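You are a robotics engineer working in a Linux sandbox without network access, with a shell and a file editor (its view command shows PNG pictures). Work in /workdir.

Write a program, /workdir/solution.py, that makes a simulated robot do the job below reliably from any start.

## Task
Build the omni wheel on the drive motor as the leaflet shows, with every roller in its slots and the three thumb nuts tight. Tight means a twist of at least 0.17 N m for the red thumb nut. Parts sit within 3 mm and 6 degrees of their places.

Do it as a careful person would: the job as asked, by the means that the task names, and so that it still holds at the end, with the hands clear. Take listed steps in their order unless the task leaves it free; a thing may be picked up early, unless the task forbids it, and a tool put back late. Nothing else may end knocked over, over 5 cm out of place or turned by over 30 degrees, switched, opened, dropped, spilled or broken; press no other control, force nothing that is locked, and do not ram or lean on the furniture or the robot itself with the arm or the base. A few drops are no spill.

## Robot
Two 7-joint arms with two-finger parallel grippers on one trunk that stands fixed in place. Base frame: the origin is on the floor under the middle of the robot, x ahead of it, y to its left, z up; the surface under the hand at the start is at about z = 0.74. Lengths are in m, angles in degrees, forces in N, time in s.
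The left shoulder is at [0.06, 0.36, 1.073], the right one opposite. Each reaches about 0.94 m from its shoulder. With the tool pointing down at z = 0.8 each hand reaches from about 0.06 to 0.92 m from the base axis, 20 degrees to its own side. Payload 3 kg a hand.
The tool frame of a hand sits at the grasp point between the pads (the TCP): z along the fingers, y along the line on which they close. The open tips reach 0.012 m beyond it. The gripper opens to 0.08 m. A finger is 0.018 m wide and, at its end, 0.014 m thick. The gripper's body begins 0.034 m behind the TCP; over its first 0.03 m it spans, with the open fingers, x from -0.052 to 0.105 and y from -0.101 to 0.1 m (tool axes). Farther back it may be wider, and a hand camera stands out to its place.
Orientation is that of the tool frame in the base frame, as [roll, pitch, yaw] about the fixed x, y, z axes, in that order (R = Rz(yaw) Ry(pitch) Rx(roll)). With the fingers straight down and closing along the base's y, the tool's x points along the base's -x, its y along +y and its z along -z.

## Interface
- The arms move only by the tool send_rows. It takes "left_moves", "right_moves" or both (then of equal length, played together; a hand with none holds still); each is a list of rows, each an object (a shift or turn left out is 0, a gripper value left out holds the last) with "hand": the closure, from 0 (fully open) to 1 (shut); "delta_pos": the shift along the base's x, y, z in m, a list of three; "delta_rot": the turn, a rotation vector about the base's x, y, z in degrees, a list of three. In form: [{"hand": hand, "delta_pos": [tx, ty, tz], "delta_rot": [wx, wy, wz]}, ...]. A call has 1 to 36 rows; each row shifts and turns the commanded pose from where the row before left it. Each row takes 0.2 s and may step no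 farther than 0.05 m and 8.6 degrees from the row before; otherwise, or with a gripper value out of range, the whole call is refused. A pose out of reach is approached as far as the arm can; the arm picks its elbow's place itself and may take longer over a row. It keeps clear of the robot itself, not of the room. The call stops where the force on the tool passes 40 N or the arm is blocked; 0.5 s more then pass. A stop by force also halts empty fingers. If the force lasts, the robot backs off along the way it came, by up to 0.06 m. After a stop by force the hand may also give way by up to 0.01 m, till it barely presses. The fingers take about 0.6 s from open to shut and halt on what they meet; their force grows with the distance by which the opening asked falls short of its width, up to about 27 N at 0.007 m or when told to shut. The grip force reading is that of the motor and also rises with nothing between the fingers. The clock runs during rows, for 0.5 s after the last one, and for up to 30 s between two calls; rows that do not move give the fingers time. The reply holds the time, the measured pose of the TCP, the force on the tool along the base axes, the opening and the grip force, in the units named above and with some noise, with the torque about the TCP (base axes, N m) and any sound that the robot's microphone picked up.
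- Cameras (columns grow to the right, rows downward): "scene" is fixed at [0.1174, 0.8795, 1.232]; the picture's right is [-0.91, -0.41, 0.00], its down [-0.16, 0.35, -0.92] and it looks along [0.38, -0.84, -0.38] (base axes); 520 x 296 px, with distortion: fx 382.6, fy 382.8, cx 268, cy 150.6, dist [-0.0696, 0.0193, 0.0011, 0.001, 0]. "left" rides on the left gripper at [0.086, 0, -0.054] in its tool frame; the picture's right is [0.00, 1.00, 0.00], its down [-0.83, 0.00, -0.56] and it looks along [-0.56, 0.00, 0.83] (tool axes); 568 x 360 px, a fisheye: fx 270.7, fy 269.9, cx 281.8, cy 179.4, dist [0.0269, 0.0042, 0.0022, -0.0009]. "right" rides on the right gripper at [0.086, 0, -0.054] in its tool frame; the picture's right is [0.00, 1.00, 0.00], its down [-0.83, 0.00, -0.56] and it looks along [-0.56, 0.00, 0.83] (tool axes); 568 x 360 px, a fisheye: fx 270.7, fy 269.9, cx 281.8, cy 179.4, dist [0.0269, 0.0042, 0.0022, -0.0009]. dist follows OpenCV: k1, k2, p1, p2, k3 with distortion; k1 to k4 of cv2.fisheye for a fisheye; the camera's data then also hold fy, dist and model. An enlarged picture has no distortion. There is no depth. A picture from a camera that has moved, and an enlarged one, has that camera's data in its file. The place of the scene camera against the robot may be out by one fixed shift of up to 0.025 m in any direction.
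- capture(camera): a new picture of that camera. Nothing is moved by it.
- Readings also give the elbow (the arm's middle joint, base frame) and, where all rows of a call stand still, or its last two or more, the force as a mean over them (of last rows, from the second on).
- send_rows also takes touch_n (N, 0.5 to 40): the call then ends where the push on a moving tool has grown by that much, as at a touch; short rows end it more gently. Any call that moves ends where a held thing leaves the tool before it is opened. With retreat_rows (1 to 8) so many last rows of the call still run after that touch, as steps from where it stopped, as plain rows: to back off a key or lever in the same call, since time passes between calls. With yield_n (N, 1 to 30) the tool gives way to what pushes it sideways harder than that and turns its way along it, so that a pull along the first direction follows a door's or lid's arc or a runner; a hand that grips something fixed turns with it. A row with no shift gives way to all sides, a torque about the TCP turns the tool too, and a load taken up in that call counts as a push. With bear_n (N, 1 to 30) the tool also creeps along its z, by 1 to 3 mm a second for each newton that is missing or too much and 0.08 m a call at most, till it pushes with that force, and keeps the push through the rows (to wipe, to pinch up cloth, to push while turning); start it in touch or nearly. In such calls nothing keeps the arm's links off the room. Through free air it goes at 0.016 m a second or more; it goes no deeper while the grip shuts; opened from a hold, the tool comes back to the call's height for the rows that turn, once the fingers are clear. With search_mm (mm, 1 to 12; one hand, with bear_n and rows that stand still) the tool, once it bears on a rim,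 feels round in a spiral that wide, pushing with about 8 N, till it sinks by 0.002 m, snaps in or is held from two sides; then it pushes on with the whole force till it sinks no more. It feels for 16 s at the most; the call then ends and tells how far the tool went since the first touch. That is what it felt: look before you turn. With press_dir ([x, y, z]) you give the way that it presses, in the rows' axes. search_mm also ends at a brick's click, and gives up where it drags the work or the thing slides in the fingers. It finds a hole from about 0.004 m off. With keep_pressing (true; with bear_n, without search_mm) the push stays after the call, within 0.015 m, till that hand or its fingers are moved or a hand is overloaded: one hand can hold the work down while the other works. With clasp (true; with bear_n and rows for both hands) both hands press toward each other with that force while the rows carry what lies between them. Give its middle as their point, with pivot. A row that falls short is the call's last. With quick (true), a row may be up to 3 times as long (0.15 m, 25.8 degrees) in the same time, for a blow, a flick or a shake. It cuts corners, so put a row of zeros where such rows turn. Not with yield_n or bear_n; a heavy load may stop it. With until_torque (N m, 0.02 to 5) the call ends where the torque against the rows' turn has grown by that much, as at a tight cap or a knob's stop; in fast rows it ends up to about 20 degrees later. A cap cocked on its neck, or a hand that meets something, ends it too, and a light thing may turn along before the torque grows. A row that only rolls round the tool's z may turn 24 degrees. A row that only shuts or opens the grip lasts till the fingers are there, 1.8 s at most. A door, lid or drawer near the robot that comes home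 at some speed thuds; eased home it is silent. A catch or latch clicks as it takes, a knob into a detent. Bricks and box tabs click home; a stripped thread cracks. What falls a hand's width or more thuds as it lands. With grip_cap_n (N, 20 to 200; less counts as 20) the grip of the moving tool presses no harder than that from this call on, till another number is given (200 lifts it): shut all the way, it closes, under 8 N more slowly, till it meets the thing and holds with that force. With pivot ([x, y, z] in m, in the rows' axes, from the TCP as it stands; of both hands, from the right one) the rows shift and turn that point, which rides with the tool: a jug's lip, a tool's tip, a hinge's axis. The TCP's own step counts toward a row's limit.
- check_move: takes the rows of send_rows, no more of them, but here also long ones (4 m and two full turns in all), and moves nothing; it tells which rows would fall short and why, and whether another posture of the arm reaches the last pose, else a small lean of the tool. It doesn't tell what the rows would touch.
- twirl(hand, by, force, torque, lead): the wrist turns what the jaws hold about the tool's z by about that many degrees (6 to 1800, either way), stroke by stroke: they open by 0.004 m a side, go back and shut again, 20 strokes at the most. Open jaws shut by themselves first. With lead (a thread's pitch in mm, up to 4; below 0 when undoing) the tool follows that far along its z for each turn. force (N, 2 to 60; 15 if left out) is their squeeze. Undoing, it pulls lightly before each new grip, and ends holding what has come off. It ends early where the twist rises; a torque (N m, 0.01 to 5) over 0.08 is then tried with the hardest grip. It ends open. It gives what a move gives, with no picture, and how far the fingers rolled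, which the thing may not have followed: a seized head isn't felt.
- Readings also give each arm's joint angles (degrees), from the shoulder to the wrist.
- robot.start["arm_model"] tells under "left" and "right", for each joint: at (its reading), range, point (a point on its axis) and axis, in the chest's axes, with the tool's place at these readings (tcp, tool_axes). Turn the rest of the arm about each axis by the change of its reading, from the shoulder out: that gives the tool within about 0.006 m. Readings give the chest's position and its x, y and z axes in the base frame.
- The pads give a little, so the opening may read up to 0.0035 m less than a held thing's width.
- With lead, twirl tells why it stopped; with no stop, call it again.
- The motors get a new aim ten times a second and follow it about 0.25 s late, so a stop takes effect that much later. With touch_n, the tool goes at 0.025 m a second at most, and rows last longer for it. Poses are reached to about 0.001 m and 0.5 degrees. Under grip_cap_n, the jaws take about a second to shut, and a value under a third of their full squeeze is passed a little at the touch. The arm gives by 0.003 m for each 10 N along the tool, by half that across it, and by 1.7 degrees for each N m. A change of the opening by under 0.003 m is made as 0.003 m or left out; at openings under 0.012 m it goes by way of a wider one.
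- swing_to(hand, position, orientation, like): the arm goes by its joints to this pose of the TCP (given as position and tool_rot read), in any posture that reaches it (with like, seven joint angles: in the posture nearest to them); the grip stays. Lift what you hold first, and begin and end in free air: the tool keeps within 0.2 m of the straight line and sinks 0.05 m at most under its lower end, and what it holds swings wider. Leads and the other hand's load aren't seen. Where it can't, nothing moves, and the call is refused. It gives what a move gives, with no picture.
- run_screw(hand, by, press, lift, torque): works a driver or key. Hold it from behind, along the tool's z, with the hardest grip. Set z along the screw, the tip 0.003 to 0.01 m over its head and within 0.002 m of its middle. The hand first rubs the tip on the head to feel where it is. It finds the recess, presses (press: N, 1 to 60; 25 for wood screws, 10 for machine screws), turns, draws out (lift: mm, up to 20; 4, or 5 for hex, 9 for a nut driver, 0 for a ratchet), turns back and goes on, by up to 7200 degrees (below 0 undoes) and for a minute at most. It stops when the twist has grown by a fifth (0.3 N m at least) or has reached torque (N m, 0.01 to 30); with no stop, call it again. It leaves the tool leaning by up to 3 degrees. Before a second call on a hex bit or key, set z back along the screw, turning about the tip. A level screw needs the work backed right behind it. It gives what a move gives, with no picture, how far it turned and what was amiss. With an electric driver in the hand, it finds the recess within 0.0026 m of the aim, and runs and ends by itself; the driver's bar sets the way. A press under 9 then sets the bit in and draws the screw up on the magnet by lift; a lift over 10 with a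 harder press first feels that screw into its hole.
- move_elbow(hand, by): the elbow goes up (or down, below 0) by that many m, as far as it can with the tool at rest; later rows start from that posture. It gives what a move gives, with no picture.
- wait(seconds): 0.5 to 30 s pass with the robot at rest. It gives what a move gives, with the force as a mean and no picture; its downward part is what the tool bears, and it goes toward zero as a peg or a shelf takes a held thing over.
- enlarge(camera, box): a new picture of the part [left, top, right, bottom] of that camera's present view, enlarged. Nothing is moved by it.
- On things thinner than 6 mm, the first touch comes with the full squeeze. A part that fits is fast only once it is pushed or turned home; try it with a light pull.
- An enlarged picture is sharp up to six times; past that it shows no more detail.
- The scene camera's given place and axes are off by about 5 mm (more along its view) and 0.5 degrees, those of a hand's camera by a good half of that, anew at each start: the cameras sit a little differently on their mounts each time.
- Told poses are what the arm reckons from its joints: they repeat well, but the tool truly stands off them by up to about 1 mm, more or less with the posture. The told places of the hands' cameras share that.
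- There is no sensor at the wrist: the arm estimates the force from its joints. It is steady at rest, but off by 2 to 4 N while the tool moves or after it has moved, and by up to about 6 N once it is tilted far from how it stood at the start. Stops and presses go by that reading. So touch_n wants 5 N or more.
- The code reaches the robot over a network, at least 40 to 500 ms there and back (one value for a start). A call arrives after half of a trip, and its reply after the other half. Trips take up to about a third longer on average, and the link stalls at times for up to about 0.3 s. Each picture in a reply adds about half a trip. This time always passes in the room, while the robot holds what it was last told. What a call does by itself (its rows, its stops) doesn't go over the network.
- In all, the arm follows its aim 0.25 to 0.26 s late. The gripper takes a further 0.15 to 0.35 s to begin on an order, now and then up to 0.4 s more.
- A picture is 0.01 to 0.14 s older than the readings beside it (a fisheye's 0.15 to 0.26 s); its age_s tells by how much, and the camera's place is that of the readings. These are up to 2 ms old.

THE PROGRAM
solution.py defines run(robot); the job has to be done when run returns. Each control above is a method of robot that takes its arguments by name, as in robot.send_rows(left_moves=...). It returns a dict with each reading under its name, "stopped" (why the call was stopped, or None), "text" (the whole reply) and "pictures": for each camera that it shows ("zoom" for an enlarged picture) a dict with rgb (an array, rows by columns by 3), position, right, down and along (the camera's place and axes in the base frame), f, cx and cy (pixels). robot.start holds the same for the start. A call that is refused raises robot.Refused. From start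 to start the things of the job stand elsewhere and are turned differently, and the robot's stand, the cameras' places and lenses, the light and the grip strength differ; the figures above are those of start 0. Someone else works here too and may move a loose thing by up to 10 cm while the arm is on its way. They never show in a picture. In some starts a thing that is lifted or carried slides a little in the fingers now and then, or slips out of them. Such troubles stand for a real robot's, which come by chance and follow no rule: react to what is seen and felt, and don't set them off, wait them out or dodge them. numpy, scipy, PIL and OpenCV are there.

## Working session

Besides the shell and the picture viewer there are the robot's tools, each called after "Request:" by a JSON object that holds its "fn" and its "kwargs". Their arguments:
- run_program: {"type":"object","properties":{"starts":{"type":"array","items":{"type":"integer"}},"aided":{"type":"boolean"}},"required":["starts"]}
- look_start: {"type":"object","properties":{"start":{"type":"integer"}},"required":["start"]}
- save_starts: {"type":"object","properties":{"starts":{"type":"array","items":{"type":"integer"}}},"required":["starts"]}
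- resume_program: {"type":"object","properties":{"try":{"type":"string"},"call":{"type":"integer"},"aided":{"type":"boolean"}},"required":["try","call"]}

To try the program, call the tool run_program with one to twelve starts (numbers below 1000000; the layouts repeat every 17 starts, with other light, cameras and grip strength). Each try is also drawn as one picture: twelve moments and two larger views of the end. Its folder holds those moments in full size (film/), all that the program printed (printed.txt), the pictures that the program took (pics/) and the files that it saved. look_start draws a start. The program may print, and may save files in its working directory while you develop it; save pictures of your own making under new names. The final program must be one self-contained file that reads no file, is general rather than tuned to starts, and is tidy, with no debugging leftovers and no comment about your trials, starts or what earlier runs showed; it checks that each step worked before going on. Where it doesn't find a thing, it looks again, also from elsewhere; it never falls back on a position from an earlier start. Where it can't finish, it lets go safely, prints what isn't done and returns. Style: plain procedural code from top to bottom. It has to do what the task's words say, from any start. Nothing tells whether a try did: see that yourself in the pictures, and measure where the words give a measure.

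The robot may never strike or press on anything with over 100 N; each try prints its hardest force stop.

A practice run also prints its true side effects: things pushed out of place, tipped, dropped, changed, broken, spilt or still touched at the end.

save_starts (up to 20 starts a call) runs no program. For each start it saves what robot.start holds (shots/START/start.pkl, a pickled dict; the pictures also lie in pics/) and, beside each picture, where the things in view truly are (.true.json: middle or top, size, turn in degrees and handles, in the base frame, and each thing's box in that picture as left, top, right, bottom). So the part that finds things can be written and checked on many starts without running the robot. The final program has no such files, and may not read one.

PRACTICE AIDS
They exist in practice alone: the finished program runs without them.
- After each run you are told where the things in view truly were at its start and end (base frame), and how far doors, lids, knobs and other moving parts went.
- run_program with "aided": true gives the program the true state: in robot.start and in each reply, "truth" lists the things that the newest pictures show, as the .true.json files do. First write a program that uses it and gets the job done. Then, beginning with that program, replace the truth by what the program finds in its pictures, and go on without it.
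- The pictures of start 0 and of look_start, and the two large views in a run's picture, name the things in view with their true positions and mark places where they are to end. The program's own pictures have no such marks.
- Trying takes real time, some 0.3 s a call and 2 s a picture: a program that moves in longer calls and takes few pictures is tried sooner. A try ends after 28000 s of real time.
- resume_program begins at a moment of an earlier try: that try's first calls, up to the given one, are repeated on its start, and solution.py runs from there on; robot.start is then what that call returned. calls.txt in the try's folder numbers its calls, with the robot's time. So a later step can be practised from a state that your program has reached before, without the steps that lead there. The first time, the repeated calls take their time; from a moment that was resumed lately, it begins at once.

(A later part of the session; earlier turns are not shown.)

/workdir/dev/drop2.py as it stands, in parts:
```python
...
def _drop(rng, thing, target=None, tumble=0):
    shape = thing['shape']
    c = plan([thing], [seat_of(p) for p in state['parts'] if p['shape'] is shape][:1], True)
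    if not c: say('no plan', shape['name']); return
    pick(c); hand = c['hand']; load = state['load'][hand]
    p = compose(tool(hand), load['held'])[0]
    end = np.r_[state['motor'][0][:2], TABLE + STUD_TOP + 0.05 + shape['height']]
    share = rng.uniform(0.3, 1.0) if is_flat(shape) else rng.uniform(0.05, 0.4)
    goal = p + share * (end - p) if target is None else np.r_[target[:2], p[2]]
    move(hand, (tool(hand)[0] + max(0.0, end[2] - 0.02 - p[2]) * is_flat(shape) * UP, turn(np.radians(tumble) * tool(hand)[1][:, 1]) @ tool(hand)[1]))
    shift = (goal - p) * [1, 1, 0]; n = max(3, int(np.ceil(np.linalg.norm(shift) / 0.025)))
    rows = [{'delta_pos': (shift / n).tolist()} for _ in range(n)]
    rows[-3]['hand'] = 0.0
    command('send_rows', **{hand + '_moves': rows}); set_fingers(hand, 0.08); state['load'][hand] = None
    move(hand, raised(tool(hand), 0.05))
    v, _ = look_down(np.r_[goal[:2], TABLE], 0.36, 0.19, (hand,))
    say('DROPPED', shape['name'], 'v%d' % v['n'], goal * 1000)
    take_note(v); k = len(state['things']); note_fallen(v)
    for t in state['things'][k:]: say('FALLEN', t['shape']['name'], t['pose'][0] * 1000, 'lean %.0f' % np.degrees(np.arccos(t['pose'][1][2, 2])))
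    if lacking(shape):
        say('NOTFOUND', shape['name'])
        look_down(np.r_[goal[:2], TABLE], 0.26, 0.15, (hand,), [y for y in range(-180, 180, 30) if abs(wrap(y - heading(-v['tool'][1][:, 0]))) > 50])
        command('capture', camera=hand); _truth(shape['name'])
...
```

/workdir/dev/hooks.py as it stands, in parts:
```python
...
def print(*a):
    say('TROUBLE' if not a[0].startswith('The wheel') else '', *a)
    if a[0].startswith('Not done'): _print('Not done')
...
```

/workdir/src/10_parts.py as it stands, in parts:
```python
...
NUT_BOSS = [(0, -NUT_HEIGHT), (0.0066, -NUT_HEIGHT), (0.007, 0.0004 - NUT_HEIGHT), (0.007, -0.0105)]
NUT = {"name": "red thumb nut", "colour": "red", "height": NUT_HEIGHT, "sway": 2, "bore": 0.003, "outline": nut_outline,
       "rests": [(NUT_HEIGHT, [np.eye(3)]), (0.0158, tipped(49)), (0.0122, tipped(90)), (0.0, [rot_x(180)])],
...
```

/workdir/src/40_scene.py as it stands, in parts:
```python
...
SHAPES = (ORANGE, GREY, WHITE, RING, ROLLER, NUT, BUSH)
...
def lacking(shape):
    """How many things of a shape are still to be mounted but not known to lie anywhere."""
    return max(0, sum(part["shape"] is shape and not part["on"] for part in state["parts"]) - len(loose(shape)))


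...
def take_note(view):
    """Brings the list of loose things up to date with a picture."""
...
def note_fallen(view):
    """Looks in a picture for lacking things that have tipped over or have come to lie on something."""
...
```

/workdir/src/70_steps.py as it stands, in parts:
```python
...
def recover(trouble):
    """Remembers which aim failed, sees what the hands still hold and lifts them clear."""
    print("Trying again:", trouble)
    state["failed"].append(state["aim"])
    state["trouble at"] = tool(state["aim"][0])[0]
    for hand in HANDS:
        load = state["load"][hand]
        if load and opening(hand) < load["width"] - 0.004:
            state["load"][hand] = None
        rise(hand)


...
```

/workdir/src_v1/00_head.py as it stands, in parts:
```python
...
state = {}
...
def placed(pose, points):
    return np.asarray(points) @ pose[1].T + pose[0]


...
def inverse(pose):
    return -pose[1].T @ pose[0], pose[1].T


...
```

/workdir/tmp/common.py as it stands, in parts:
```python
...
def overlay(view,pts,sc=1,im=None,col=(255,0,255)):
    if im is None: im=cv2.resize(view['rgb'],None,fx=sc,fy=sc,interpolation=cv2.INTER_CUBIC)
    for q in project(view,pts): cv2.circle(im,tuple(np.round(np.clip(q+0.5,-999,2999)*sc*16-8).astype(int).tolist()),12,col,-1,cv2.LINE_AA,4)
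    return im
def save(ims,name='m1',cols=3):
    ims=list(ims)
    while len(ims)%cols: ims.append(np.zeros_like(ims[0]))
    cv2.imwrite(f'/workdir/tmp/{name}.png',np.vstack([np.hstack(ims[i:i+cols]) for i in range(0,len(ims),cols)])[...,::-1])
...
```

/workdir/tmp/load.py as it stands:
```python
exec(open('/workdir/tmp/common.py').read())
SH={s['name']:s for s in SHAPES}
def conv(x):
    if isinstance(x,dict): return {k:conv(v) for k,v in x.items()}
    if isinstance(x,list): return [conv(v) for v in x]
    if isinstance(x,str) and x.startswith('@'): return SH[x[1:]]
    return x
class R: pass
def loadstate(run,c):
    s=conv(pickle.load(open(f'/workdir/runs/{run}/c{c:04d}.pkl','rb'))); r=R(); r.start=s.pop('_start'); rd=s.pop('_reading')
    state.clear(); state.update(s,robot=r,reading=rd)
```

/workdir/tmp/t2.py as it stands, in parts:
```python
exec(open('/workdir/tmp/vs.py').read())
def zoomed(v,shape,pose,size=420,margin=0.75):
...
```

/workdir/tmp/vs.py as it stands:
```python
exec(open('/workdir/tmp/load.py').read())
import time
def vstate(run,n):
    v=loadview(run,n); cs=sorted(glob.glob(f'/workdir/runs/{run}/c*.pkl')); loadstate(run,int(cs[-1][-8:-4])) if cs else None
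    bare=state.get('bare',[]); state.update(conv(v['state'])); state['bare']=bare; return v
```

Request:
{"fn": "run_program", "kwargs": {"starts": [0,2,4,7,8,11,13,15], "aided": true}}

```text
start 0: the program crashed; ended at 366 s after 211 calls; force stops 0; side effects: none; picture: runs/024_start0/film.png
truly, at the start (base frame, m): drive motor middle [0.417, -0.052, 0.806], turned 175.0 degrees; brass bush middle [0.368, -0.184, 0.762], turned 55.0 degrees; grey star plate middle [0.321, 0.15, 0.746], turned -38.0 degrees; orange star plate middle [0.53, 0.125, 0.754], turned -98.0 degrees; white star plate middle [0.548, 0.357, 0.744], turned -75.0 degrees; clamp ring middle [0.288, -0.197, 0.743], turned 88.0 degrees; blue roller middle [0.631, -0.28, 0.752], turned 177.0 degrees; blue roller middle [0.266, -0.249, 0.754], turned 85.0 degrees; blue roller middle [0.343, -0.297, 0.752], turned 123.0 degrees; blue roller middle [0.514, -0.537, 0.752], turned -105.0 degrees; blue roller middle [0.54, -0.309, 0.758], turned -91.0 degrees; blue roller middle [0.661, -0.402, 0.752], turned -141.0 degrees; blue roller middle [0.608, -0.1, 0.752], turned -145.0 degrees; blue roller middle [0.369, -0.465, 0.752], turned -18.0 degrees; blue roller middle [0.29, -0.036, 0.752], turned -110.0 degrees; blue roller middle [0.575, -0.528, 0.752], turned 48.0 degrees
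truly, at the end (base frame, m): drive motor middle [0.417, -0.052, 0.806], turned 175.0 degrees; brass bush middle [0.368, -0.185, 0.762], turned 55.0 degrees; grey star plate middle [0.382, -0.001, 0.799], turned -19.0 degrees; orange star plate middle [0.53, 0.125, 0.754], turned -98.0 degrees; white star plate middle [0.452, 0.075, 0.766], turned -74.0 degrees; clamp ring middle [0.406, -0.222, 0.749], turned -44.0 degrees; blue roller middle [0.631, -0.28, 0.752], turned 177.0 degrees; blue roller middle [0.262, -0.248, 0.752], turned 91.0 degrees; blue roller middle [0.343, -0.297, 0.752], turned 123.0 degrees; blue roller middle [0.514, -0.537, 0.752], turned -105.0 degrees; blue roller middle [0.54, -0.309, 0.758], turned -91.0 degrees; blue roller middle [0.661, -0.402, 0.752], turned -141.0 degrees; blue roller middle [0.592, -0.066, 0.752], turned -154.0 degrees; blue roller middle [0.369, -0.465, 0.752], turned -18.0 degrees; blue roller middle [0.29, -0.036, 0.752], turned -110.0 degrees; blue roller middle [0.575, -0.528, 0.752], turned 48.0 degrees
Traceback (most recent call last):
  File "solution.py", line 1817, in _
    else: old(robot)
          ~~~^^^^^^^
  File "solution.py", line 1722, in run
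    done = build()
  File "solution.py", line 1897, in build
    _drop(rng, thing, plates[rng.integers(len(plates))]['pose'][0] + np.r_[rng.uniform(-0.04, 0.04, 2), 0] if shape is ROLLER else None, rng.uniform(-35, 35) * (shape is NUT))
    ~~~~~^^^^^^^^^^^^^^^^^^^^^^^^^^^^^^^^^^^^^^^^^^^^^^^^^^^^^^^^^^^^^^^^^^^^^^^^^^^^^^^^^^^^^^^^^^^^^^^^^^^^^^^^^^^^^^^^^^^^^^^^^^^^^^^^^^^^^^^^^^^^^^^^^^^^^^^^^^^^^^^^^^^^^^
  File "solution.py", line 1868, in _drop
    command('capture', camera=hand); _truth(shape['name'])
    ~~~~~~~^^^^^^^^^^^^^^^^^^^^^^^^
  File "solution.py", line 1744, in <lambda>
    globals()[name] = lambda *a, **k: f(old, *a, **k)
                                      ~^^^^^^^^^^^^^^
  File "solution.py", line 1763, in _
    say('  !', name, (r['stopped'] or '')[:200], '|', extra[:200])
    ~~~^^^^^^^^^^^^^^^^^^^^^^^^^^^^^^^^^^^^^^^^^^^^^^^^^^^^^^^^^^^
  File "solution.py", line 1736, in say
    _log.write('%6.1f c%d ' % (state['reading']['time_s'], _calls[0]) + ' '.join(map(str, a)) + '\n'); _log.flush()
                               ~~~~~~~~~~~~~~~~^^^^^^^^^^
KeyError: 'time_s'

During handling of the above exception, another exception occurred:

Traceback (most recent call last):
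  File "solution.py", line 1744, in <lambda>
    globals()[name] = lambda *a, **k: f(old, *a, **k)
                                      ~^^^^^^^^^^^^^^
  File "solution.py", line 1819, in _
    import traceback; say('CRASH', traceback.format_exc()); _print('crash')
                      ~~~^^^^^^^^^^^^^^^^^^^^^^^^^^^^^^^^^
  File "solution.py", line 1736, in say
    _log.write('%6.1f c%d ' % (state['reading']['time_s'], _calls[0]) + ' '.join(map(str, a)) + '\n'); _log.flush()
                               ~~~~~~~~~~~~~~~~^^^^^^^^^^
KeyError: 'time_s'

start 2: the program crashed; ended at 181 s after 83 calls; force stops 0; side effects: none; picture: runs/024_start2/film.png
truly, at the start (base frame, m): drive motor middle [0.506, 0.169, 0.806], turned -89.0 degrees; brass bush middle [0.358, -0.004, 0.762], turned -147.0 degrees; grey star plate middle [0.4, 0.346, 0.746], turned 10.0 degrees; orange star plate middle [0.599, 0.354, 0.754], turned -94.0 degrees; white star plate middle [0.562, 0.541, 0.744], turned -5.0 degrees; clamp ring middle [0.349, 0.14, 0.743], turned -76.0 degrees; blue roller middle [0.652, -0.011, 0.752], turned -121.0 degrees; blue roller middle [0.67, 0.195, 0.752], turned 176.0 degrees; blue roller middle [0.391, 0.061, 0.752], turned -92.0 degrees; blue roller middle [0.438, -0.306, 0.752], turned -142.0 degrees; blue roller middle [0.691, -0.224, 0.752], turned -71.0 degrees; blue roller middle [0.436, 0.004, 0.752], turned 71.0 degrees; blue roller middle [0.623, 0.096, 0.752], turned 54.0 degrees; blue roller middle [0.346, -0.094, 0.752], turned 65.0 degrees; blue roller middle [0.35, 0.139, 0.755], turned 107.0 degrees; blue roller middle [0.689, -0.012, 0.752], turned -53.0 degrees
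truly, at the end (base frame, m): drive motor middle [0.506, 0.169, 0.806], turned -89.0 degrees; brass bush middle [0.358, -0.004, 0.762], turned -147.0 degrees; grey star plate middle [0.4, 0.346, 0.746], turned 10.0 degrees; orange star plate middle [0.599, 0.354, 0.754], turned -94.0 degrees; white star plate middle [0.562, 0.541, 0.744], turned -5.0 degrees; clamp ring middle [0.349, 0.14, 0.743], turned -76.0 degrees; blue roller middle [0.652, -0.011, 0.752], turned -121.0 degrees; blue roller middle [0.67, 0.195, 0.752], turned 176.0 degrees; blue roller middle [0.391, 0.061, 0.752], turned -92.0 degrees; blue roller middle [0.438, -0.306, 0.752], turned -142.0 degrees; blue roller middle [0.691, -0.224, 0.752], turned -71.0 degrees; blue roller middle [0.436, 0.004, 0.752], turned 71.0 degrees; blue roller middle [0.623, 0.096, 0.752], turned 54.0 degrees; blue roller middle [0.346, -0.094, 0.752], turned 65.0 degrees; blue roller middle [0.35, 0.139, 0.755], turned 107.0 degrees; blue roller middle [0.689, -0.012, 0.752], turned -53.0 degrees
Traceback (most recent call last):
  File "solution.py", line 1817, in _
    else: old(robot)
          ~~~^^^^^^^
  File "solution.py", line 1722, in run
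    done = build()
  File "solution.py", line 1897, in build
    _drop(rng, thing, plates[rng.integers(len(plates))]['pose'][0] + np.r_[rng.uniform(-0.04, 0.04, 2), 0] if shape is ROLLER else None, rng.uniform(-35, 35) * (shape is NUT))
    ~~~~~^^^^^^^^^^^^^^^^^^^^^^^^^^^^^^^^^^^^^^^^^^^^^^^^^^^^^^^^^^^^^^^^^^^^^^^^^^^^^^^^^^^^^^^^^^^^^^^^^^^^^^^^^^^^^^^^^^^^^^^^^^^^^^^^^^^^^^^^^^^^^^^^^^^^^^^^^^^^^^^^^^^^^^
  File "solution.py", line 1868, in _drop
    command('capture', camera=hand); _truth(shape['name'])
    ~~~~~~~^^^^^^^^^^^^^^^^^^^^^^^^
  File "solution.py", line 1744, in <lambda>
    globals()[name] = lambda *a, **k: f(old, *a, **k)
                                      ~^^^^^^^^^^^^^^
  File "solution.py", line 1763, in _
    say('  !', name, (r['stopped'] or '')[:200], '|', extra[:200])
    ~~~^^^^^^^^^^^^^^^^^^^^^^^^^^^^^^^^^^^^^^^^^^^^^^^^^^^^^^^^^^^
  File "solution.py", line 1736, in say
    _log.write('%6.1f c%d ' % (state['reading']['time_s'], _calls[0]) + ' '.join(map(str, a)) + '\n'); _log.flush()
                               ~~~~~~~~~~~~~~~~^^^^^^^^^^
KeyError: 'time_s'

During handling of the above exception, another exception occurred:

Traceback (most recent call last):
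  File "solution.py", line 1744, in <lambda>
    globals()[name] = lambda *a, **k: f(old, *a, **k)
                                      ~^^^^^^^^^^^^^^
  File "solution.py", line 1819, in _
    import traceback; say('CRASH', traceback.format_exc()); _print('crash')
                      ~~~^^^^^^^^^^^^^^^^^^^^^^^^^^^^^^^^^
  File "solution.py", line 1736, in say
    _log.write('%6.1f c%d ' % (state['reading']['time_s'], _calls[0]) + ' '.join(map(str, a)) + '\n'); _log.flush()
                               ~~~~~~~~~~~~~~~~^^^^^^^^^^
KeyError: 'time_s'

start 4: the program crashed; ended at 312 s after 179 calls; force stops 0; side effects: none; picture: runs/024_start4/film.png
truly, at the start (base frame, m): drive motor middle [0.564, -0.026, 0.806], turned -88.0 degrees; brass bush middle [0.384, -0.001, 0.762], turned -159.0 degrees; grey star plate middle [0.395, 0.147, 0.746], turned 99.0 degrees; orange star plate middle [0.616, 0.174, 0.754], turned -132.0 degrees; white star plate middle [0.697, 0.381, 0.744], turned -7.0 degrees; clamp ring middle [0.43, -0.11, 0.743], turned -87.0 degrees; blue roller middle [0.405, -0.345, 0.752], turned 145.0 degrees; blue roller middle [0.451, 0.006, 0.752], turned -141.0 degrees; blue roller middle [0.582, -0.13, 0.752], turned 164.0 degrees; blue roller middle [0.456, -0.497, 0.752], turned -162.0 degrees; blue roller middle [0.729, 0.017, 0.752], turned -38.0 degrees; blue roller middle [0.476, -0.215, 0.752], turned 175.0 degrees; blue roller middle [0.387, -0.205, 0.752], turned -64.0 degrees; blue roller middle [0.369, -0.159, 0.752], turned -39.0 degrees; blue roller middle [0.585, -0.318, 0.758], turned 140.0 degrees; blue roller middle [0.415, -0.282, 0.752], turned -171.0 degrees
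truly, at the end (base frame, m): drive motor middle [0.583, 0.081, 0.806], turned -119.0 degrees; brass bush middle [0.384, -0.001, 0.762], turned -159.0 degrees; grey star plate middle [0.395, 0.147, 0.746], turned 98.0 degrees; orange star plate middle [0.633, 0.215, 0.754], turned -133.0 degrees; white star plate middle [0.672, 0.282, 0.769], turned -8.0 degrees; clamp ring middle [0.484, -0.078, 0.743], turned -87.0 degrees; blue roller middle [0.44, 0.119, 0.759], turned 32.0 degrees; blue roller middle [0.451, 0.006, 0.752], turned -141.0 degrees; blue roller middle [0.582, -0.13, 0.752], turned 164.0 degrees; blue roller middle [0.456, -0.497, 0.752], turned -162.0 degrees; blue roller middle [0.729, 0.017, 0.752], turned -38.0 degrees; blue roller middle [0.476, -0.215, 0.752], turned 175.0 degrees; blue roller middle [0.387, -0.205, 0.752], turned -64.0 degrees; blue roller middle [0.369, -0.159, 0.752], turned -39.0 degrees; blue roller middle [0.585, -0.318, 0.758], turned 140.0 degrees; blue roller middle [0.415, -0.282, 0.752], turned -171.0 degrees
Traceback (most recent call last):
  File "solution.py", line 1817, in _
    else: old(robot)
          ~~~^^^^^^^
  File "solution.py", line 1722, in run
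    done = build()
  File "solution.py", line 1897, in build
    _drop(rng, thing, plates[rng.integers(len(plates))]['pose'][0] + np.r_[rng.uniform(-0.04, 0.04, 2), 0] if shape is ROLLER else None, rng.uniform(-35, 35) * (shape is NUT))
    ~~~~~^^^^^^^^^^^^^^^^^^^^^^^^^^^^^^^^^^^^^^^^^^^^^^^^^^^^^^^^^^^^^^^^^^^^^^^^^^^^^^^^^^^^^^^^^^^^^^^^^^^^^^^^^^^^^^^^^^^^^^^^^^^^^^^^^^^^^^^^^^^^^^^^^^^^^^^^^^^^^^^^^^^^^^
  File "solution.py", line 1868, in _drop
    command('capture', camera=hand); _truth(shape['name'])
    ~~~~~~~^^^^^^^^^^^^^^^^^^^^^^^^
  File "solution.py", line 1744, in <lambda>
    globals()[name] = lambda *a, **k: f(old, *a, **k)
                                      ~^^^^^^^^^^^^^^
  File "solution.py", line 1763, in _
    say('  !', name, (r['stopped'] or '')[:200], '|', extra[:200])
    ~~~^^^^^^^^^^^^^^^^^^^^^^^^^^^^^^^^^^^^^^^^^^^^^^^^^^^^^^^^^^^
  File "solution.py", line 1736, in say
    _log.write('%6.1f c%d ' % (state['reading']['time_s'], _calls[0]) + ' '.join(map(str, a)) + '\n'); _log.flush()
                               ~~~~~~~~~~~~~~~~^^^^^^^^^^
KeyError: 'time_s'

During handling of the above exception, another exception occurred:

Traceback (most recent call last):
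  File "solution.py", line 1744, in <lambda>
    globals()[name] = lambda *a, **k: f(old, *a, **k)
                                      ~^^^^^^^^^^^^^^
  File "solution.py", line 1819, in _
    import traceback; say('CRASH', traceback.format_exc()); _print('crash')
                      ~~~^^^^^^^^^^^^^^^^^^^^^^^^^^^^^^^^^
  File "solution.py", line 1736, in say
    _log.write('%6.1f c%d ' % (state['reading']['time_s'], _calls[0]) + ' '.join(map(str, a)) + '\n'); _log.flush()
                               ~~~~~~~~~~~~~~~~^^^^^^^^^^
KeyError: 'time_s'

start 7: the program ran to its end; ended at 397 s after 204 calls; force stops 0; side effects: none; picture: runs/024_start7/film.png
truly, at the start (base frame, m): drive motor middle [0.494, -0.029, 0.806], turned 87.0 degrees; brass bush middle [0.338, 0.025, 0.762], turned -147.0 degrees; grey star plate middle [0.387, 0.171, 0.746], turned -121.0 degrees; orange star plate middle [0.579, 0.147, 0.754], turned 178.0 degrees; white star plate middle [0.535, 0.378, 0.744], turned 167.0 degrees; clamp ring middle [0.333, -0.213, 0.743], turned -178.0 degrees; blue roller middle [0.625, -0.04, 0.752], turned -20.0 degrees; blue roller middle [0.443, -0.353, 0.754], turned 164.0 degrees; blue roller middle [0.52, -0.531, 0.752], turned 138.0 degrees; blue roller middle [0.354, -0.348, 0.752], turned 104.0 degrees; blue roller middle [0.65, -0.396, 0.752], turned 64.0 degrees; blue roller middle [0.423, -0.27, 0.752], turned -15.0 degrees; blue roller middle [0.531, -0.278, 0.758], turned -27.0 degrees; blue roller middle [0.33, -0.054, 0.752], turned -101.0 degrees; blue roller middle [0.429, -0.508, 0.752], turned -133.0 degrees; blue roller middle [0.543, -0.189, 0.758], turned -74.0 degrees
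truly, at the end (base frame, m): drive motor middle [0.519, 0.058, 0.806], turned 48.0 degrees; brass bush middle [0.338, 0.025, 0.762], turned -147.0 degrees; grey star plate middle [0.418, 0.12, 0.761], turned -117.0 degrees; orange star plate middle [0.602, 0.165, 0.754], turned 167.0 degrees; white star plate middle [0.515, 0.225, 0.763], turned 168.0 degrees; clamp ring middle [0.468, -0.06, 0.743], turned -178.0 degrees; blue roller middle [0.625, -0.04, 0.752], turned -20.0 degrees; blue roller middle [0.443, -0.353, 0.754], turned 164.0 degrees; blue roller middle [0.52, -0.531, 0.752], turned 138.0 degrees; blue roller middle [0.542, 0.146, 0.764], turned 107.0 degrees; blue roller middle [0.65, -0.396, 0.752], turned 64.0 degrees; blue roller middle [0.423, -0.27, 0.752], turned -15.0 degrees; blue roller middle [0.531, -0.278, 0.758], turned -27.0 degrees; blue roller middle [0.33, -0.054, 0.752], turned -101.0 degrees; blue roller middle [0.429, -0.508, 0.752], turned -133.0 degrees; blue roller middle [0.543, -0.189, 0.758], turned -74.0 degrees

start 8: the program crashed; ended at 213 s after 119 calls; force stops 0; side effects: none; picture: runs/024_start8/film.png
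truly, at the start (base frame, m): drive motor middle [0.415, 0.115, 0.806], turned -94.0 degrees; brass bush middle [0.241, 0.149, 0.762], turned -108.0 degrees; grey star plate middle [0.302, 0.296, 0.746], turned -93.0 degrees; orange star plate middle [0.486, 0.315, 0.754], turned -86.0 degrees; white star plate middle [0.548, 0.524, 0.744], turned -30.0 degrees; clamp ring middle [0.244, 0.032, 0.743], turned -178.0 degrees; blue roller middle [0.306, -0.147, 0.752], turned 3.0 degrees; blue roller middle [0.318, -0.325, 0.752], turned 119.0 degrees; blue roller middle [0.308, -0.256, 0.752], turned 169.0 degrees; blue roller middle [0.278, -0.051, 0.752], turned -94.0 degrees; blue roller middle [0.425, -0.237, 0.758], turned 125.0 degrees; blue roller middle [0.647, -0.271, 0.752], turned -100.0 degrees; blue roller middle [0.53, 0.054, 0.752], turned -5.0 degrees; blue roller middle [0.228, -0.143, 0.752], turned 5.0 degrees; blue roller middle [0.507, -0.083, 0.758], turned 151.0 degrees; blue roller middle [0.335, 0.007, 0.752], turned 9.0 degrees
truly, at the end (base frame, m): drive motor middle [0.415, 0.115, 0.806], turned -94.0 degrees; brass bush middle [0.241, 0.149, 0.762], turned -108.0 degrees; grey star plate middle [0.302, 0.296, 0.746], turned -93.0 degrees; orange star plate middle [0.486, 0.315, 0.754], turned -86.0 degrees; white star plate middle [0.548, 0.524, 0.744], turned -30.0 degrees; clamp ring middle [0.244, 0.032, 0.743], turned -178.0 degrees; blue roller middle [0.299, -0.167, 0.752], turned -20.0 degrees; blue roller middle [0.318, -0.325, 0.752], turned 119.0 degrees; blue roller middle [0.308, -0.256, 0.752], turned 169.0 degrees; blue roller middle [0.278, -0.051, 0.752], turned -94.0 degrees; blue roller middle [0.425, -0.237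, 0.758], turned 125.0 degrees; blue roller middle [0.647, -0.271, 0.752], turned -100.0 degrees; blue roller middle [0.53, 0.054, 0.752], turned -5.0 degrees; blue roller middle [0.228, -0.143, 0.752], turned 5.0 degrees; blue roller middle [0.507, -0.083, 0.758], turned 151.0 degrees; blue roller middle [0.335, 0.007, 0.752], turned 9.0 degrees
Traceback (most recent call last):
  File "solution.py", line 1817, in _
    else: old(robot)
          ~~~^^^^^^^
  File "solution.py", line 1722, in run
    done = build()
  File "solution.py", line 1897, in build
    _drop(rng, thing, plates[rng.integers(len(plates))]['pose'][0] + np.r_[rng.uniform(-0.04, 0.04, 2), 0] if shape is ROLLER else None, rng.uniform(-35, 35) * (shape is NUT))
    ~~~~~^^^^^^^^^^^^^^^^^^^^^^^^^^^^^^^^^^^^^^^^^^^^^^^^^^^^^^^^^^^^^^^^^^^^^^^^^^^^^^^^^^^^^^^^^^^^^^^^^^^^^^^^^^^^^^^^^^^^^^^^^^^^^^^^^^^^^^^^^^^^^^^^^^^^^^^^^^^^^^^^^^^^^^
  File "solution.py", line 1868, in _drop
    command('capture', camera=hand); _truth(shape['name'])
    ~~~~~~~^^^^^^^^^^^^^^^^^^^^^^^^
  File "solution.py", line 1744, in <lambda>
    globals()[name] = lambda *a, **k: f(old, *a, **k)
                                      ~^^^^^^^^^^^^^^
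  File "solution.py", line 1763, in _
    say('  !', name, (r['stopped'] or '')[:200], '|', extra[:200])
    ~~~^^^^^^^^^^^^^^^^^^^^^^^^^^^^^^^^^^^^^^^^^^^^^^^^^^^^^^^^^^^
  File "solution.py", line 1736, in say
    _log.write('%6.1f c%d ' % (state['reading']['time_s'], _calls[0]) + ' '.join(map(str, a)) + '\n'); _log.flush()
                               ~~~~~~~~~~~~~~~~^^^^^^^^^^
KeyError: 'time_s'

During handling of the above exception, another exception occurred:

Traceback (most recent call last):
  File "solution.py", line 1744, in <lambda>
    globals()[name] = lambda *a, **k: f(old, *a, **k)
                                      ~^^^^^^^^^^^^^^
  File "solution.py", line 1819, in _
    import traceback; say('CRASH', traceback.format_exc()); _print('crash')
                      ~~~^^^^^^^^^^^^^^^^^^^^^^^^^^^^^^^^^
  File "solution.py", line 1736, in say
    _log.write('%6.1f c%d ' % (state['reading']['time_s'], _calls[0]) + ' '.join(map(str, a)) + '\n'); _log.flush()
                               ~~~~~~~~~~~~~~~~^^^^^^^^^^
KeyError: 'time_s'

start 11: the program crashed; ended at 299 s after 150 calls; force stops 1, the hardest at 40 N; side effects: none; picture: runs/024_start11/film.png
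truly, at the start (base frame, m): drive motor middle [0.592, 0.028, 0.806], turned 91.0 degrees; brass bush middle [0.333, 0.4, 0.762], turned -146.0 degrees; grey star plate middle [0.411, 0.227, 0.746], turned -94.0 degrees; orange star plate middle [0.596, 0.217, 0.754], turned -103.0 degrees; white star plate middle [0.584, 0.401, 0.744], turned -91.0 degrees; clamp ring middle [0.373, -0.054, 0.743], turned 54.0 degrees; blue roller middle [0.42, -0.413, 0.752], turned -168.0 degrees; blue roller middle [0.403, 0.048, 0.752], turned -72.0 degrees; blue roller middle [0.408, -0.261, 0.752], turned -92.0 degrees; blue roller middle [0.467, -0.087, 0.752], turned 55.0 degrees; blue roller middle [0.602, -0.33, 0.758], turned -121.0 degrees; blue roller middle [0.583, -0.47, 0.752], turned -125.0 degrees; blue roller middle [0.635, -0.125, 0.752], turned 79.0 degrees; blue roller middle [0.536, -0.079, 0.752], turned 3.0 degrees; blue roller middle [0.478, -0.005, 0.752], turned 72.0 degrees; blue roller middle [0.67, -0.371, 0.752], turned -81.0 degrees
truly, at the end (base frame, m): drive motor middle [0.589, 0.035, 0.806], turned 86.0 degrees; brass bush middle [0.333, 0.4, 0.762], turned -146.0 degrees; grey star plate middle [0.411, 0.227, 0.746], turned -94.0 degrees; orange star plate middle [0.596, 0.217, 0.754], turned -103.0 degrees; white star plate middle [0.584, 0.401, 0.744], turned -91.0 degrees; clamp ring middle [0.373, -0.054, 0.743], turned 54.0 degrees; blue roller middle [0.534, -0.022, 0.762], turned 143.0 degrees; blue roller middle [0.403, 0.048, 0.752], turned -72.0 degrees; blue roller middle [0.408, -0.261, 0.752], turned -92.0 degrees; blue roller middle [0.467, -0.087, 0.752], turned 55.0 degrees; blue roller middle [0.602, -0.33, 0.758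], turned -121.0 degrees; blue roller middle [0.583, -0.47, 0.752], turned -125.0 degrees; blue roller middle [0.635, -0.125, 0.752], turned 79.0 degrees; blue roller middle [0.536, -0.079, 0.752], turned 3.0 degrees; blue roller middle [0.478, -0.005, 0.752], turned 72.0 degrees; blue roller middle [0.67, -0.371, 0.752], turned -81.0 degrees
Traceback (most recent call last):
  File "solution.py", line 1817, in _
    else: old(robot)
          ~~~^^^^^^^
  File "solution.py", line 1722, in run
    done = build()
  File "solution.py", line 1897, in build
    _drop(rng, thing, plates[rng.integers(len(plates))]['pose'][0] + np.r_[rng.uniform(-0.04, 0.04, 2), 0] if shape is ROLLER else None, rng.uniform(-35, 35) * (shape is NUT))
    ~~~~~^^^^^^^^^^^^^^^^^^^^^^^^^^^^^^^^^^^^^^^^^^^^^^^^^^^^^^^^^^^^^^^^^^^^^^^^^^^^^^^^^^^^^^^^^^^^^^^^^^^^^^^^^^^^^^^^^^^^^^^^^^^^^^^^^^^^^^^^^^^^^^^^^^^^^^^^^^^^^^^^^^^^^^
  File "solution.py", line 1868, in _drop
    command('capture', camera=hand); _truth(shape['name'])
    ~~~~~~~^^^^^^^^^^^^^^^^^^^^^^^^
  File "solution.py", line 1744, in <lambda>
    globals()[name] = lambda *a, **k: f(old, *a, **k)
                                      ~^^^^^^^^^^^^^^
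  File "solution.py", line 1763, in _
    say('  !', name, (r['stopped'] or '')[:200], '|', extra[:200])
    ~~~^^^^^^^^^^^^^^^^^^^^^^^^^^^^^^^^^^^^^^^^^^^^^^^^^^^^^^^^^^^
  File "solution.py", line 1736, in say
    _log.write('%6.1f c%d ' % (state['reading']['time_s'], _calls[0]) + ' '.join(map(str, a)) + '\n'); _log.flush()
                               ~~~~~~~~~~~~~~~~^^^^^^^^^^
KeyError: 'time_s'

During handling of the above exception, another exception occurred:

Traceback (most recent call last):
  File "solution.py", line 1744, in <lambda>
    globals()[name] = lambda *a, **k: f(old, *a, **k)
                                      ~^^^^^^^^^^^^^^
  File "solution.py", line 1819, in _
    import traceback; say('CRASH', traceback.format_exc()); _print('crash')
                      ~~~^^^^^^^^^^^^^^^^^^^^^^^^^^^^^^^^^
  File "solution.py", line 1736, in say
    _log.write('%6.1f c%d ' % (state['reading']['time_s'], _calls[0]) + ' '.join(map(str, a)) + '\n'); _log.flush()
                               ~~~~~~~~~~~~~~~~^^^^^^^^^^
KeyError: 'time_s'

start 13: the program crashed; ended at 303 s after 190 calls; force stops 0; side effects: ow roller8 is still touched; picture: runs/024_start13/film.png
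truly, at the start (base frame, m): drive motor middle [0.43, 0.163, 0.806], turned -88.0 degrees; brass bush middle [0.218, 0.452, 0.762], turned 40.0 degrees; grey star plate middle [0.28, 0.325, 0.746], turned 85.0 degrees; orange star plate middle [0.482, 0.396, 0.754], turned -114.0 degrees; white star plate middle [0.368, 0.621, 0.744], turned -173.0 degrees; clamp ring middle [0.27, 0.12, 0.743], turned -78.0 degrees; blue roller middle [0.264, 0.205, 0.752], turned -23.0 degrees; blue roller middle [0.504, 0.009, 0.758], turned 177.0 degrees; blue roller middle [0.237, 0.114, 0.759], turned 132.0 degrees; blue roller middle [0.303, 0.013, 0.752], turned 101.0 degrees; blue roller middle [0.217, -0.03, 0.752], turned -95.0 degrees; blue roller middle [0.403, 0.034, 0.758], turned 3.0 degrees; blue roller middle [0.267, -0.107, 0.752], turned 161.0 degrees; blue roller middle [0.244, -0.21, 0.752], turned 85.0 degrees; blue roller middle [0.544, -0.043, 0.752], turned -7.0 degrees; blue roller middle [0.431, -0.123, 0.758], turned 109.0 degrees
truly, at the end (base frame, m): drive motor middle [0.43, 0.163, 0.806], turned -88.0 degrees; brass bush middle [0.218, 0.452, 0.762], turned 40.0 degrees; grey star plate middle [0.28, 0.325, 0.746], turned 85.0 degrees; orange star plate middle [0.482, 0.396, 0.754], turned -114.0 degrees; white star plate middle [0.414, 0.29, 0.764], turned -174.0 degrees; clamp ring middle [0.348, 0.134, 0.75], turned -78.0 degrees; blue roller middle [0.252, 0.183, 0.752], turned -24.0 degrees; blue roller middle [0.504, 0.009, 0.758], turned 177.0 degrees; blue roller middle [0.195, 0.117, 0.752], turned 93.0 degrees; blue roller middle [0.303, 0.013, 0.752], turned 101.0 degrees; blue roller middle [0.217, -0.03, 0.752], turned -95.0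 degrees; blue roller middle [0.403, 0.034, 0.758], turned 3.0 degrees; blue roller middle [0.267, -0.107, 0.752], turned 161.0 degrees; blue roller middle [0.171, 0.229, 0.745], turned -90.0 degrees; blue roller middle [0.544, -0.043, 0.752], turned -7.0 degrees; blue roller middle [0.431, -0.123, 0.758], turned 109.0 degrees
Traceback (most recent call last):
  File "solution.py", line 1817, in _
    else: old(robot)
          ~~~^^^^^^^
  File "solution.py", line 1722, in run
    done = build()
  File "solution.py", line 1897, in build
    _drop(rng, thing, plates[rng.integers(len(plates))]['pose'][0] + np.r_[rng.uniform(-0.04, 0.04, 2), 0] if shape is ROLLER else None, rng.uniform(-35, 35) * (shape is NUT))
    ~~~~~^^^^^^^^^^^^^^^^^^^^^^^^^^^^^^^^^^^^^^^^^^^^^^^^^^^^^^^^^^^^^^^^^^^^^^^^^^^^^^^^^^^^^^^^^^^^^^^^^^^^^^^^^^^^^^^^^^^^^^^^^^^^^^^^^^^^^^^^^^^^^^^^^^^^^^^^^^^^^^^^^^^^^^
  File "solution.py", line 1868, in _drop
    command('capture', camera=hand); _truth(shape['name'])
    ~~~~~~~^^^^^^^^^^^^^^^^^^^^^^^^
  File "solution.py", line 1744, in <lambda>
    globals()[name] = lambda *a, **k: f(old, *a, **k)
                                      ~^^^^^^^^^^^^^^
  File "solution.py", line 1763, in _
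    say('  !', name, (r['stopped'] or '')[:200], '|', extra[:200])
    ~~~^^^^^^^^^^^^^^^^^^^^^^^^^^^^^^^^^^^^^^^^^^^^^^^^^^^^^^^^^^^
  File "solution.py", line 1736, in say
    _log.write('%6.1f c%d ' % (state['reading']['time_s'], _calls[0]) + ' '.join(map(str, a)) + '\n'); _log.flush()
                               ~~~~~~~~~~~~~~~~^^^^^^^^^^
KeyError: 'time_s'

During handling of the above exception, another exception occurred:

Traceback (most recent call last):
  File "solution.py", line 1744, in <lambda>
    globals()[name] = lambda *a, **k: f(old, *a, **k)
                                      ~^^^^^^^^^^^^^^
  File "solution.py", line 1819, in _
    import traceback; say('CRASH', traceback.format_exc()); _print('crash')
                      ~~~^^^^^^^^^^^^^^^^^^^^^^^^^^^^^^^^^
  File "solution.py", line 1736, in say
    _log.write('%6.1f c%d ' % (state['reading']['time_s'], _calls[0]) + ' '.join(map(str, a)) + '\n'); _log.flush()
                               ~~~~~~~~~~~~~~~~^^^^^^^^^^
KeyError: 'time_s'

start 15: the program ran to its end; ended at 282 s after 188 calls; force stops 0; side effects: none; picture: runs/024_start15/film.png
truly, at the start (base frame, m): drive motor middle [0.461, 0.073, 0.806], turned -88.0 degrees; brass bush middle [0.357, -0.135, 0.762], turned 36.0 degrees; grey star plate middle [0.36, 0.249, 0.746], turned -70.0 degrees; orange star plate middle [0.558, 0.268, 0.754], turned -95.0 degrees; white star plate middle [0.371, 0.487, 0.744], turned 123.0 degrees; clamp ring middle [0.315, 0.015, 0.743], turned -80.0 degrees; blue roller middle [0.25, 0.019, 0.752], turned -81.0 degrees; blue roller middle [0.645, -0.124, 0.752], turned -164.0 degrees; blue roller middle [0.35, -0.343, 0.752], turned -141.0 degrees; blue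 roller middle [0.438, -0.341, 0.758], turned -30.0 degrees; blue roller middle [0.292, -0.065, 0.752], turned 39.0 degrees; blue roller middle [0.684, -0.189, 0.752], turned -9.0 degrees; blue roller middle [0.427, -0.102, 0.758], turned 93.0 degrees; blue roller middle [0.597, 0.088, 0.752], turned -32.0 degrees; blue roller middle [0.312, -0.263, 0.752], turned -126.0 degrees; blue roller middle [0.578, 0.026, 0.752], turned 178.0 degrees
truly, at the end (base frame, m): drive motor middle [0.461, 0.073, 0.806], turned -88.0 degrees; brass bush middle [0.357, -0.135, 0.762], turned 36.0 degrees; grey star plate middle [0.36, 0.251, 0.746], turned -69.0 degrees; orange star plate middle [0.558, 0.269, 0.754], turned -95.0 degrees; white star plate middle [0.435, 0.184, 0.756], turned 102.0 degrees; clamp ring middle [0.377, 0.04, 0.75], turned -80.0 degrees; blue roller middle [0.373, 0.121, 0.752], turned -77.0 degrees; blue roller middle [0.645, -0.124, 0.752], turned -164.0 degrees; blue roller middle [0.35, -0.343, 0.752], turned -141.0 degrees; blue roller middle [0.438, -0.341, 0.758], turned -30.0 degrees; blue roller middle [0.292, -0.065, 0.752], turned 39.0 degrees; blue roller middle [0.684, -0.189, 0.752], turned -9.0 degrees; blue roller middle [0.427, -0.102, 0.758], turned 93.0 degrees; blue roller middle [0.597, 0.088, 0.752], turned -32.0 degrees; blue roller middle [0.312, -0.263, 0.752], turned -126.0 degrees; blue roller middle [0.578, 0.026, 0.752], turned 178.0 degrees
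```

```bash
cd /workdir && for d in runs/024*; do echo "== $d"; grep -E "DROPPED|FALLEN|NOTFOUND|TIDIED|TROUBLE|NOPLAN|no plan|! send_rows [a-z]|! swing" $d/log.txt | sed -E 's/ star plate//; s/red thumb //; s/blue //; s/  +/ /g; s/Trying again: //' | cut -c1-130; done
```

```text
== runs/024_start0
 135.6 c74 DROPPED nut v14 [ 555.3 -148.2 884.1]
 145.4 c78 TROUBLE there is no room to grip the nut that way
 174.5 c98 DROPPED nut v18 [508.3 -27.9 883.1]
 174.5 c98 FALLEN nut [502.5 13.1 752.5] lean 90
 215.7 c119 TIDIED [502.4 11.1 751.1] lean 90
 243.2 c140 DROPPED roller v25 [533.6 102.7 869.7]
 275.5 c159 DROPPED clamp ring v28 [ 357. -127.7 889.5]
 316.2 c184 DROPPED white v31 [442.9 30.5 916. ]
 316.2 c184 FALLEN white [448.9 72.5 776. ] lean 6
 316.2 c184 FALLEN nut [513.4 3.2 752.2] lean 90
 353.4 c206 DROPPED grey v34 [410.5 -39.3 928.1]
 353.4 c206 FALLEN nut [512. 3.7 752.2] lean 90
 353.4 c206 NOTFOUND grey
== runs/024_start11
 154.0 c74 DROPPED nut v14 [ 531. -283.1 895.2]
 192.6 c96 DROPPED nut v17 [ 460.7 -205.7 894.4]
 229.4 c118 DROPPED nut v20 [ 416.6 -144. 877.6]
 229.4 c118 FALLEN nut [ 404.5 -212.2 760.4] lean 49
 245.9 c122 TROUBLE there is no room to grip the nut that way
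 275.7 c139 ! send_rows stopped in row 20 (right hand): the force on the tool passed its limit at 40 N (the readings are from afte
 282.9 c142 ! swing_to | stops so far: 1, the hardest at 40 N
 285.3 c145 DROPPED roller v24 [609.3 243.9 870.6]
 285.3 c145 NOTFOUND roller
 295.7 c146 ! swing_to | stops so far: 1, the hardest at 40 N
== runs/024_start13
 133.6 c74 DROPPED nut v14 [ 333.4 -212.6 874.7]
 165.7 c96 DROPPED nut v17 [ 518.5 -119.6 892. ]
 198.1 c118 DROPPED nut v20 [315.4 -21.1 883.2]
 225.9 c136 TROUBLE no arm reaches there
 260.4 c161 DROPPED clamp ring v25 [376.3 141.5 901.4]
 294.4 c185 DROPPED white v28 [419.3 244.4 917.8]
 294.4 c185 NOTFOUND white
== runs/024_start15
 124.8 c72 DROPPED nut v14 [351.8 105.5 877.4]
 153.0 c94 DROPPED nut v17 [ 388.6 -167.8 883. ]
 181.3 c116 DROPPED nut v20 [400.8 -36. 892.6]
 211.0 c138 DROPPED roller v23 [328.9 257.2 870.9]
 238.9 c160 DROPPED clamp ring v26 [416.1 54.7 908.5]
 273.3 c185 DROPPED white v29 [452.6 121.1 921.7]
 273.3 c185 no plan grey
== runs/024_start2
 131.3 c57 TROUBLE the nut is not where it was
 168.5 c78 DROPPED nut v16 [421.8 -92.6 893.3]
 168.5 c78 FALLEN nut [437.3 -82.5 752.2] lean 90
 168.5 c78 NOTFOUND nut
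== runs/024_start4
 142.8 c73 DROPPED nut v14 [ 437.6 -376. 879.4]
 176.2 c95 DROPPED nut v17 [ 487.6 -297. 884. ]
 191.3 c102 TROUBLE the nut is not where it was
 227.5 c125 DROPPED roller v22 [579.4 189.4 864.9]
 262.7 c149 DROPPED clamp ring v25 [512.8 -58. 904.5]
 302.1 c174 DROPPED white v28 [650.6 239.6 887.8]
 302.1 c174 NOTFOUND white
== runs/024_start7
 147.8 c71 DROPPED nut v14 [ 409.1 -355.9 883.5]
 180.7 c91 DROPPED nut v17 [ 443.4 -140.2 894.5]
 180.7 c91 FALLEN nut [ 362.3 -171.9 740. ] lean 180
 180.7 c91 NOPLAN for fallen nut
 232.2 c110 DROPPED nut v20 [ 609. -105.5 882.8]
 271.2 c132 DROPPED roller v23 [541.4 159. 864.6]
 271.2 c132 FALLEN roller [541.9 147.7 780.5] lean 90
 308.6 c154 DROPPED clamp ring v26 [488.2 -35.9 925.3]
 350.8 c179 DROPPED white v29 [514.7 184.8 895.9]
 385.8 c201 DROPPED grey v32 [449.2 79.7 895.6]
== runs/024_start8
 137.8 c73 DROPPED nut v14 [322. 141.5 889.2]
 171.4 c95 DROPPED nut v17 [337.8 -89.1 887.9]
 202.7 c114 DROPPED nut v20 [303.7 -64.5 891.2]
 202.7 c114 NOTFOUND nut
```

```bash
cd /workdir && cat > tmp/ov.py <<'EOF'
# usage: ov.py run n ... : views with the known things overlaid after take_note + note_fallen
exec(open('/workdir/tmp/vs.py').read())
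ims=[];run=None
for a in sys.argv[1:]:
    if not a.isdigit(): run=a; continue
    v=vstate(run,int(a)); im=v['rgb'].copy(); old=list(state['things']); t0=time.time()
    take_note(v); k=len(state['things']); note_fallen(v)
    for i,th in enumerate(state['things']):
        if any(th is o for o in old): continue
        p=th['pose']; pts=th['shape']['outline'](placed(inverse(p),v['pose'][0]))[0]
        overlay(v,placed(p,pts),im=im,col=(0,255,0) if i>=k else (255,0,255))
        if i>=k: print(run,a,th['shape']['name'],(p[0]*1000).round(),'lean %.0f'%np.degrees(np.arccos(p[1][2,2])))
    print(run,a,'lacking',[s['colour'] for s in SHAPES if lacking(s)],'%.1fs'%(time.time()-t0))
    cv2.putText(im,f'{run} v{a}',(5,18),0,0.55,(255,255,0),2); ims.append(cv2.resize(im,(440,440),interpolation=cv2.INTER_AREA))
save(ims,'m1',min(4,len(ims)))
EOF
python3 tmp/ov.py 024_start0 25 28 31 34 024_start13 25 28 024_start15 26 29 024_start4 22 28 024_start7 23 32 024_start8 20 024_start2 16 024_start11 20 024_start7 17 | grep -v "lacking \[\]"
```

```text
024_start0 25 lacking ['red'] 5.5s
024_start0 28 red thumb nut [502.  12. 753.] lean 90
024_start0 31 white star plate [449.  72. 776.] lean 5
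024_start0 31 red thumb nut [513.   3. 752.] lean 90
024_start0 34 red thumb nut [512.   4. 752.] lean 90
024_start0 34 lacking ['grey'] 7.3s
024_start13 25 lacking ['blue'] 4.0s
024_start13 28 lacking ['white', 'blue'] 4.8s
024_start4 22 lacking ['red'] 4.1s
024_start4 28 lacking ['white', 'blue', 'red'] 5.2s
024_start7 32 lacking ['blue'] 3.7s
024_start2 16 red thumb nut [437. -82. 752.] lean 90
024_start2 16 lacking ['red'] 5.5s
024_start11 20 red thumb nut [ 405. -212.  760.] lean 49
```

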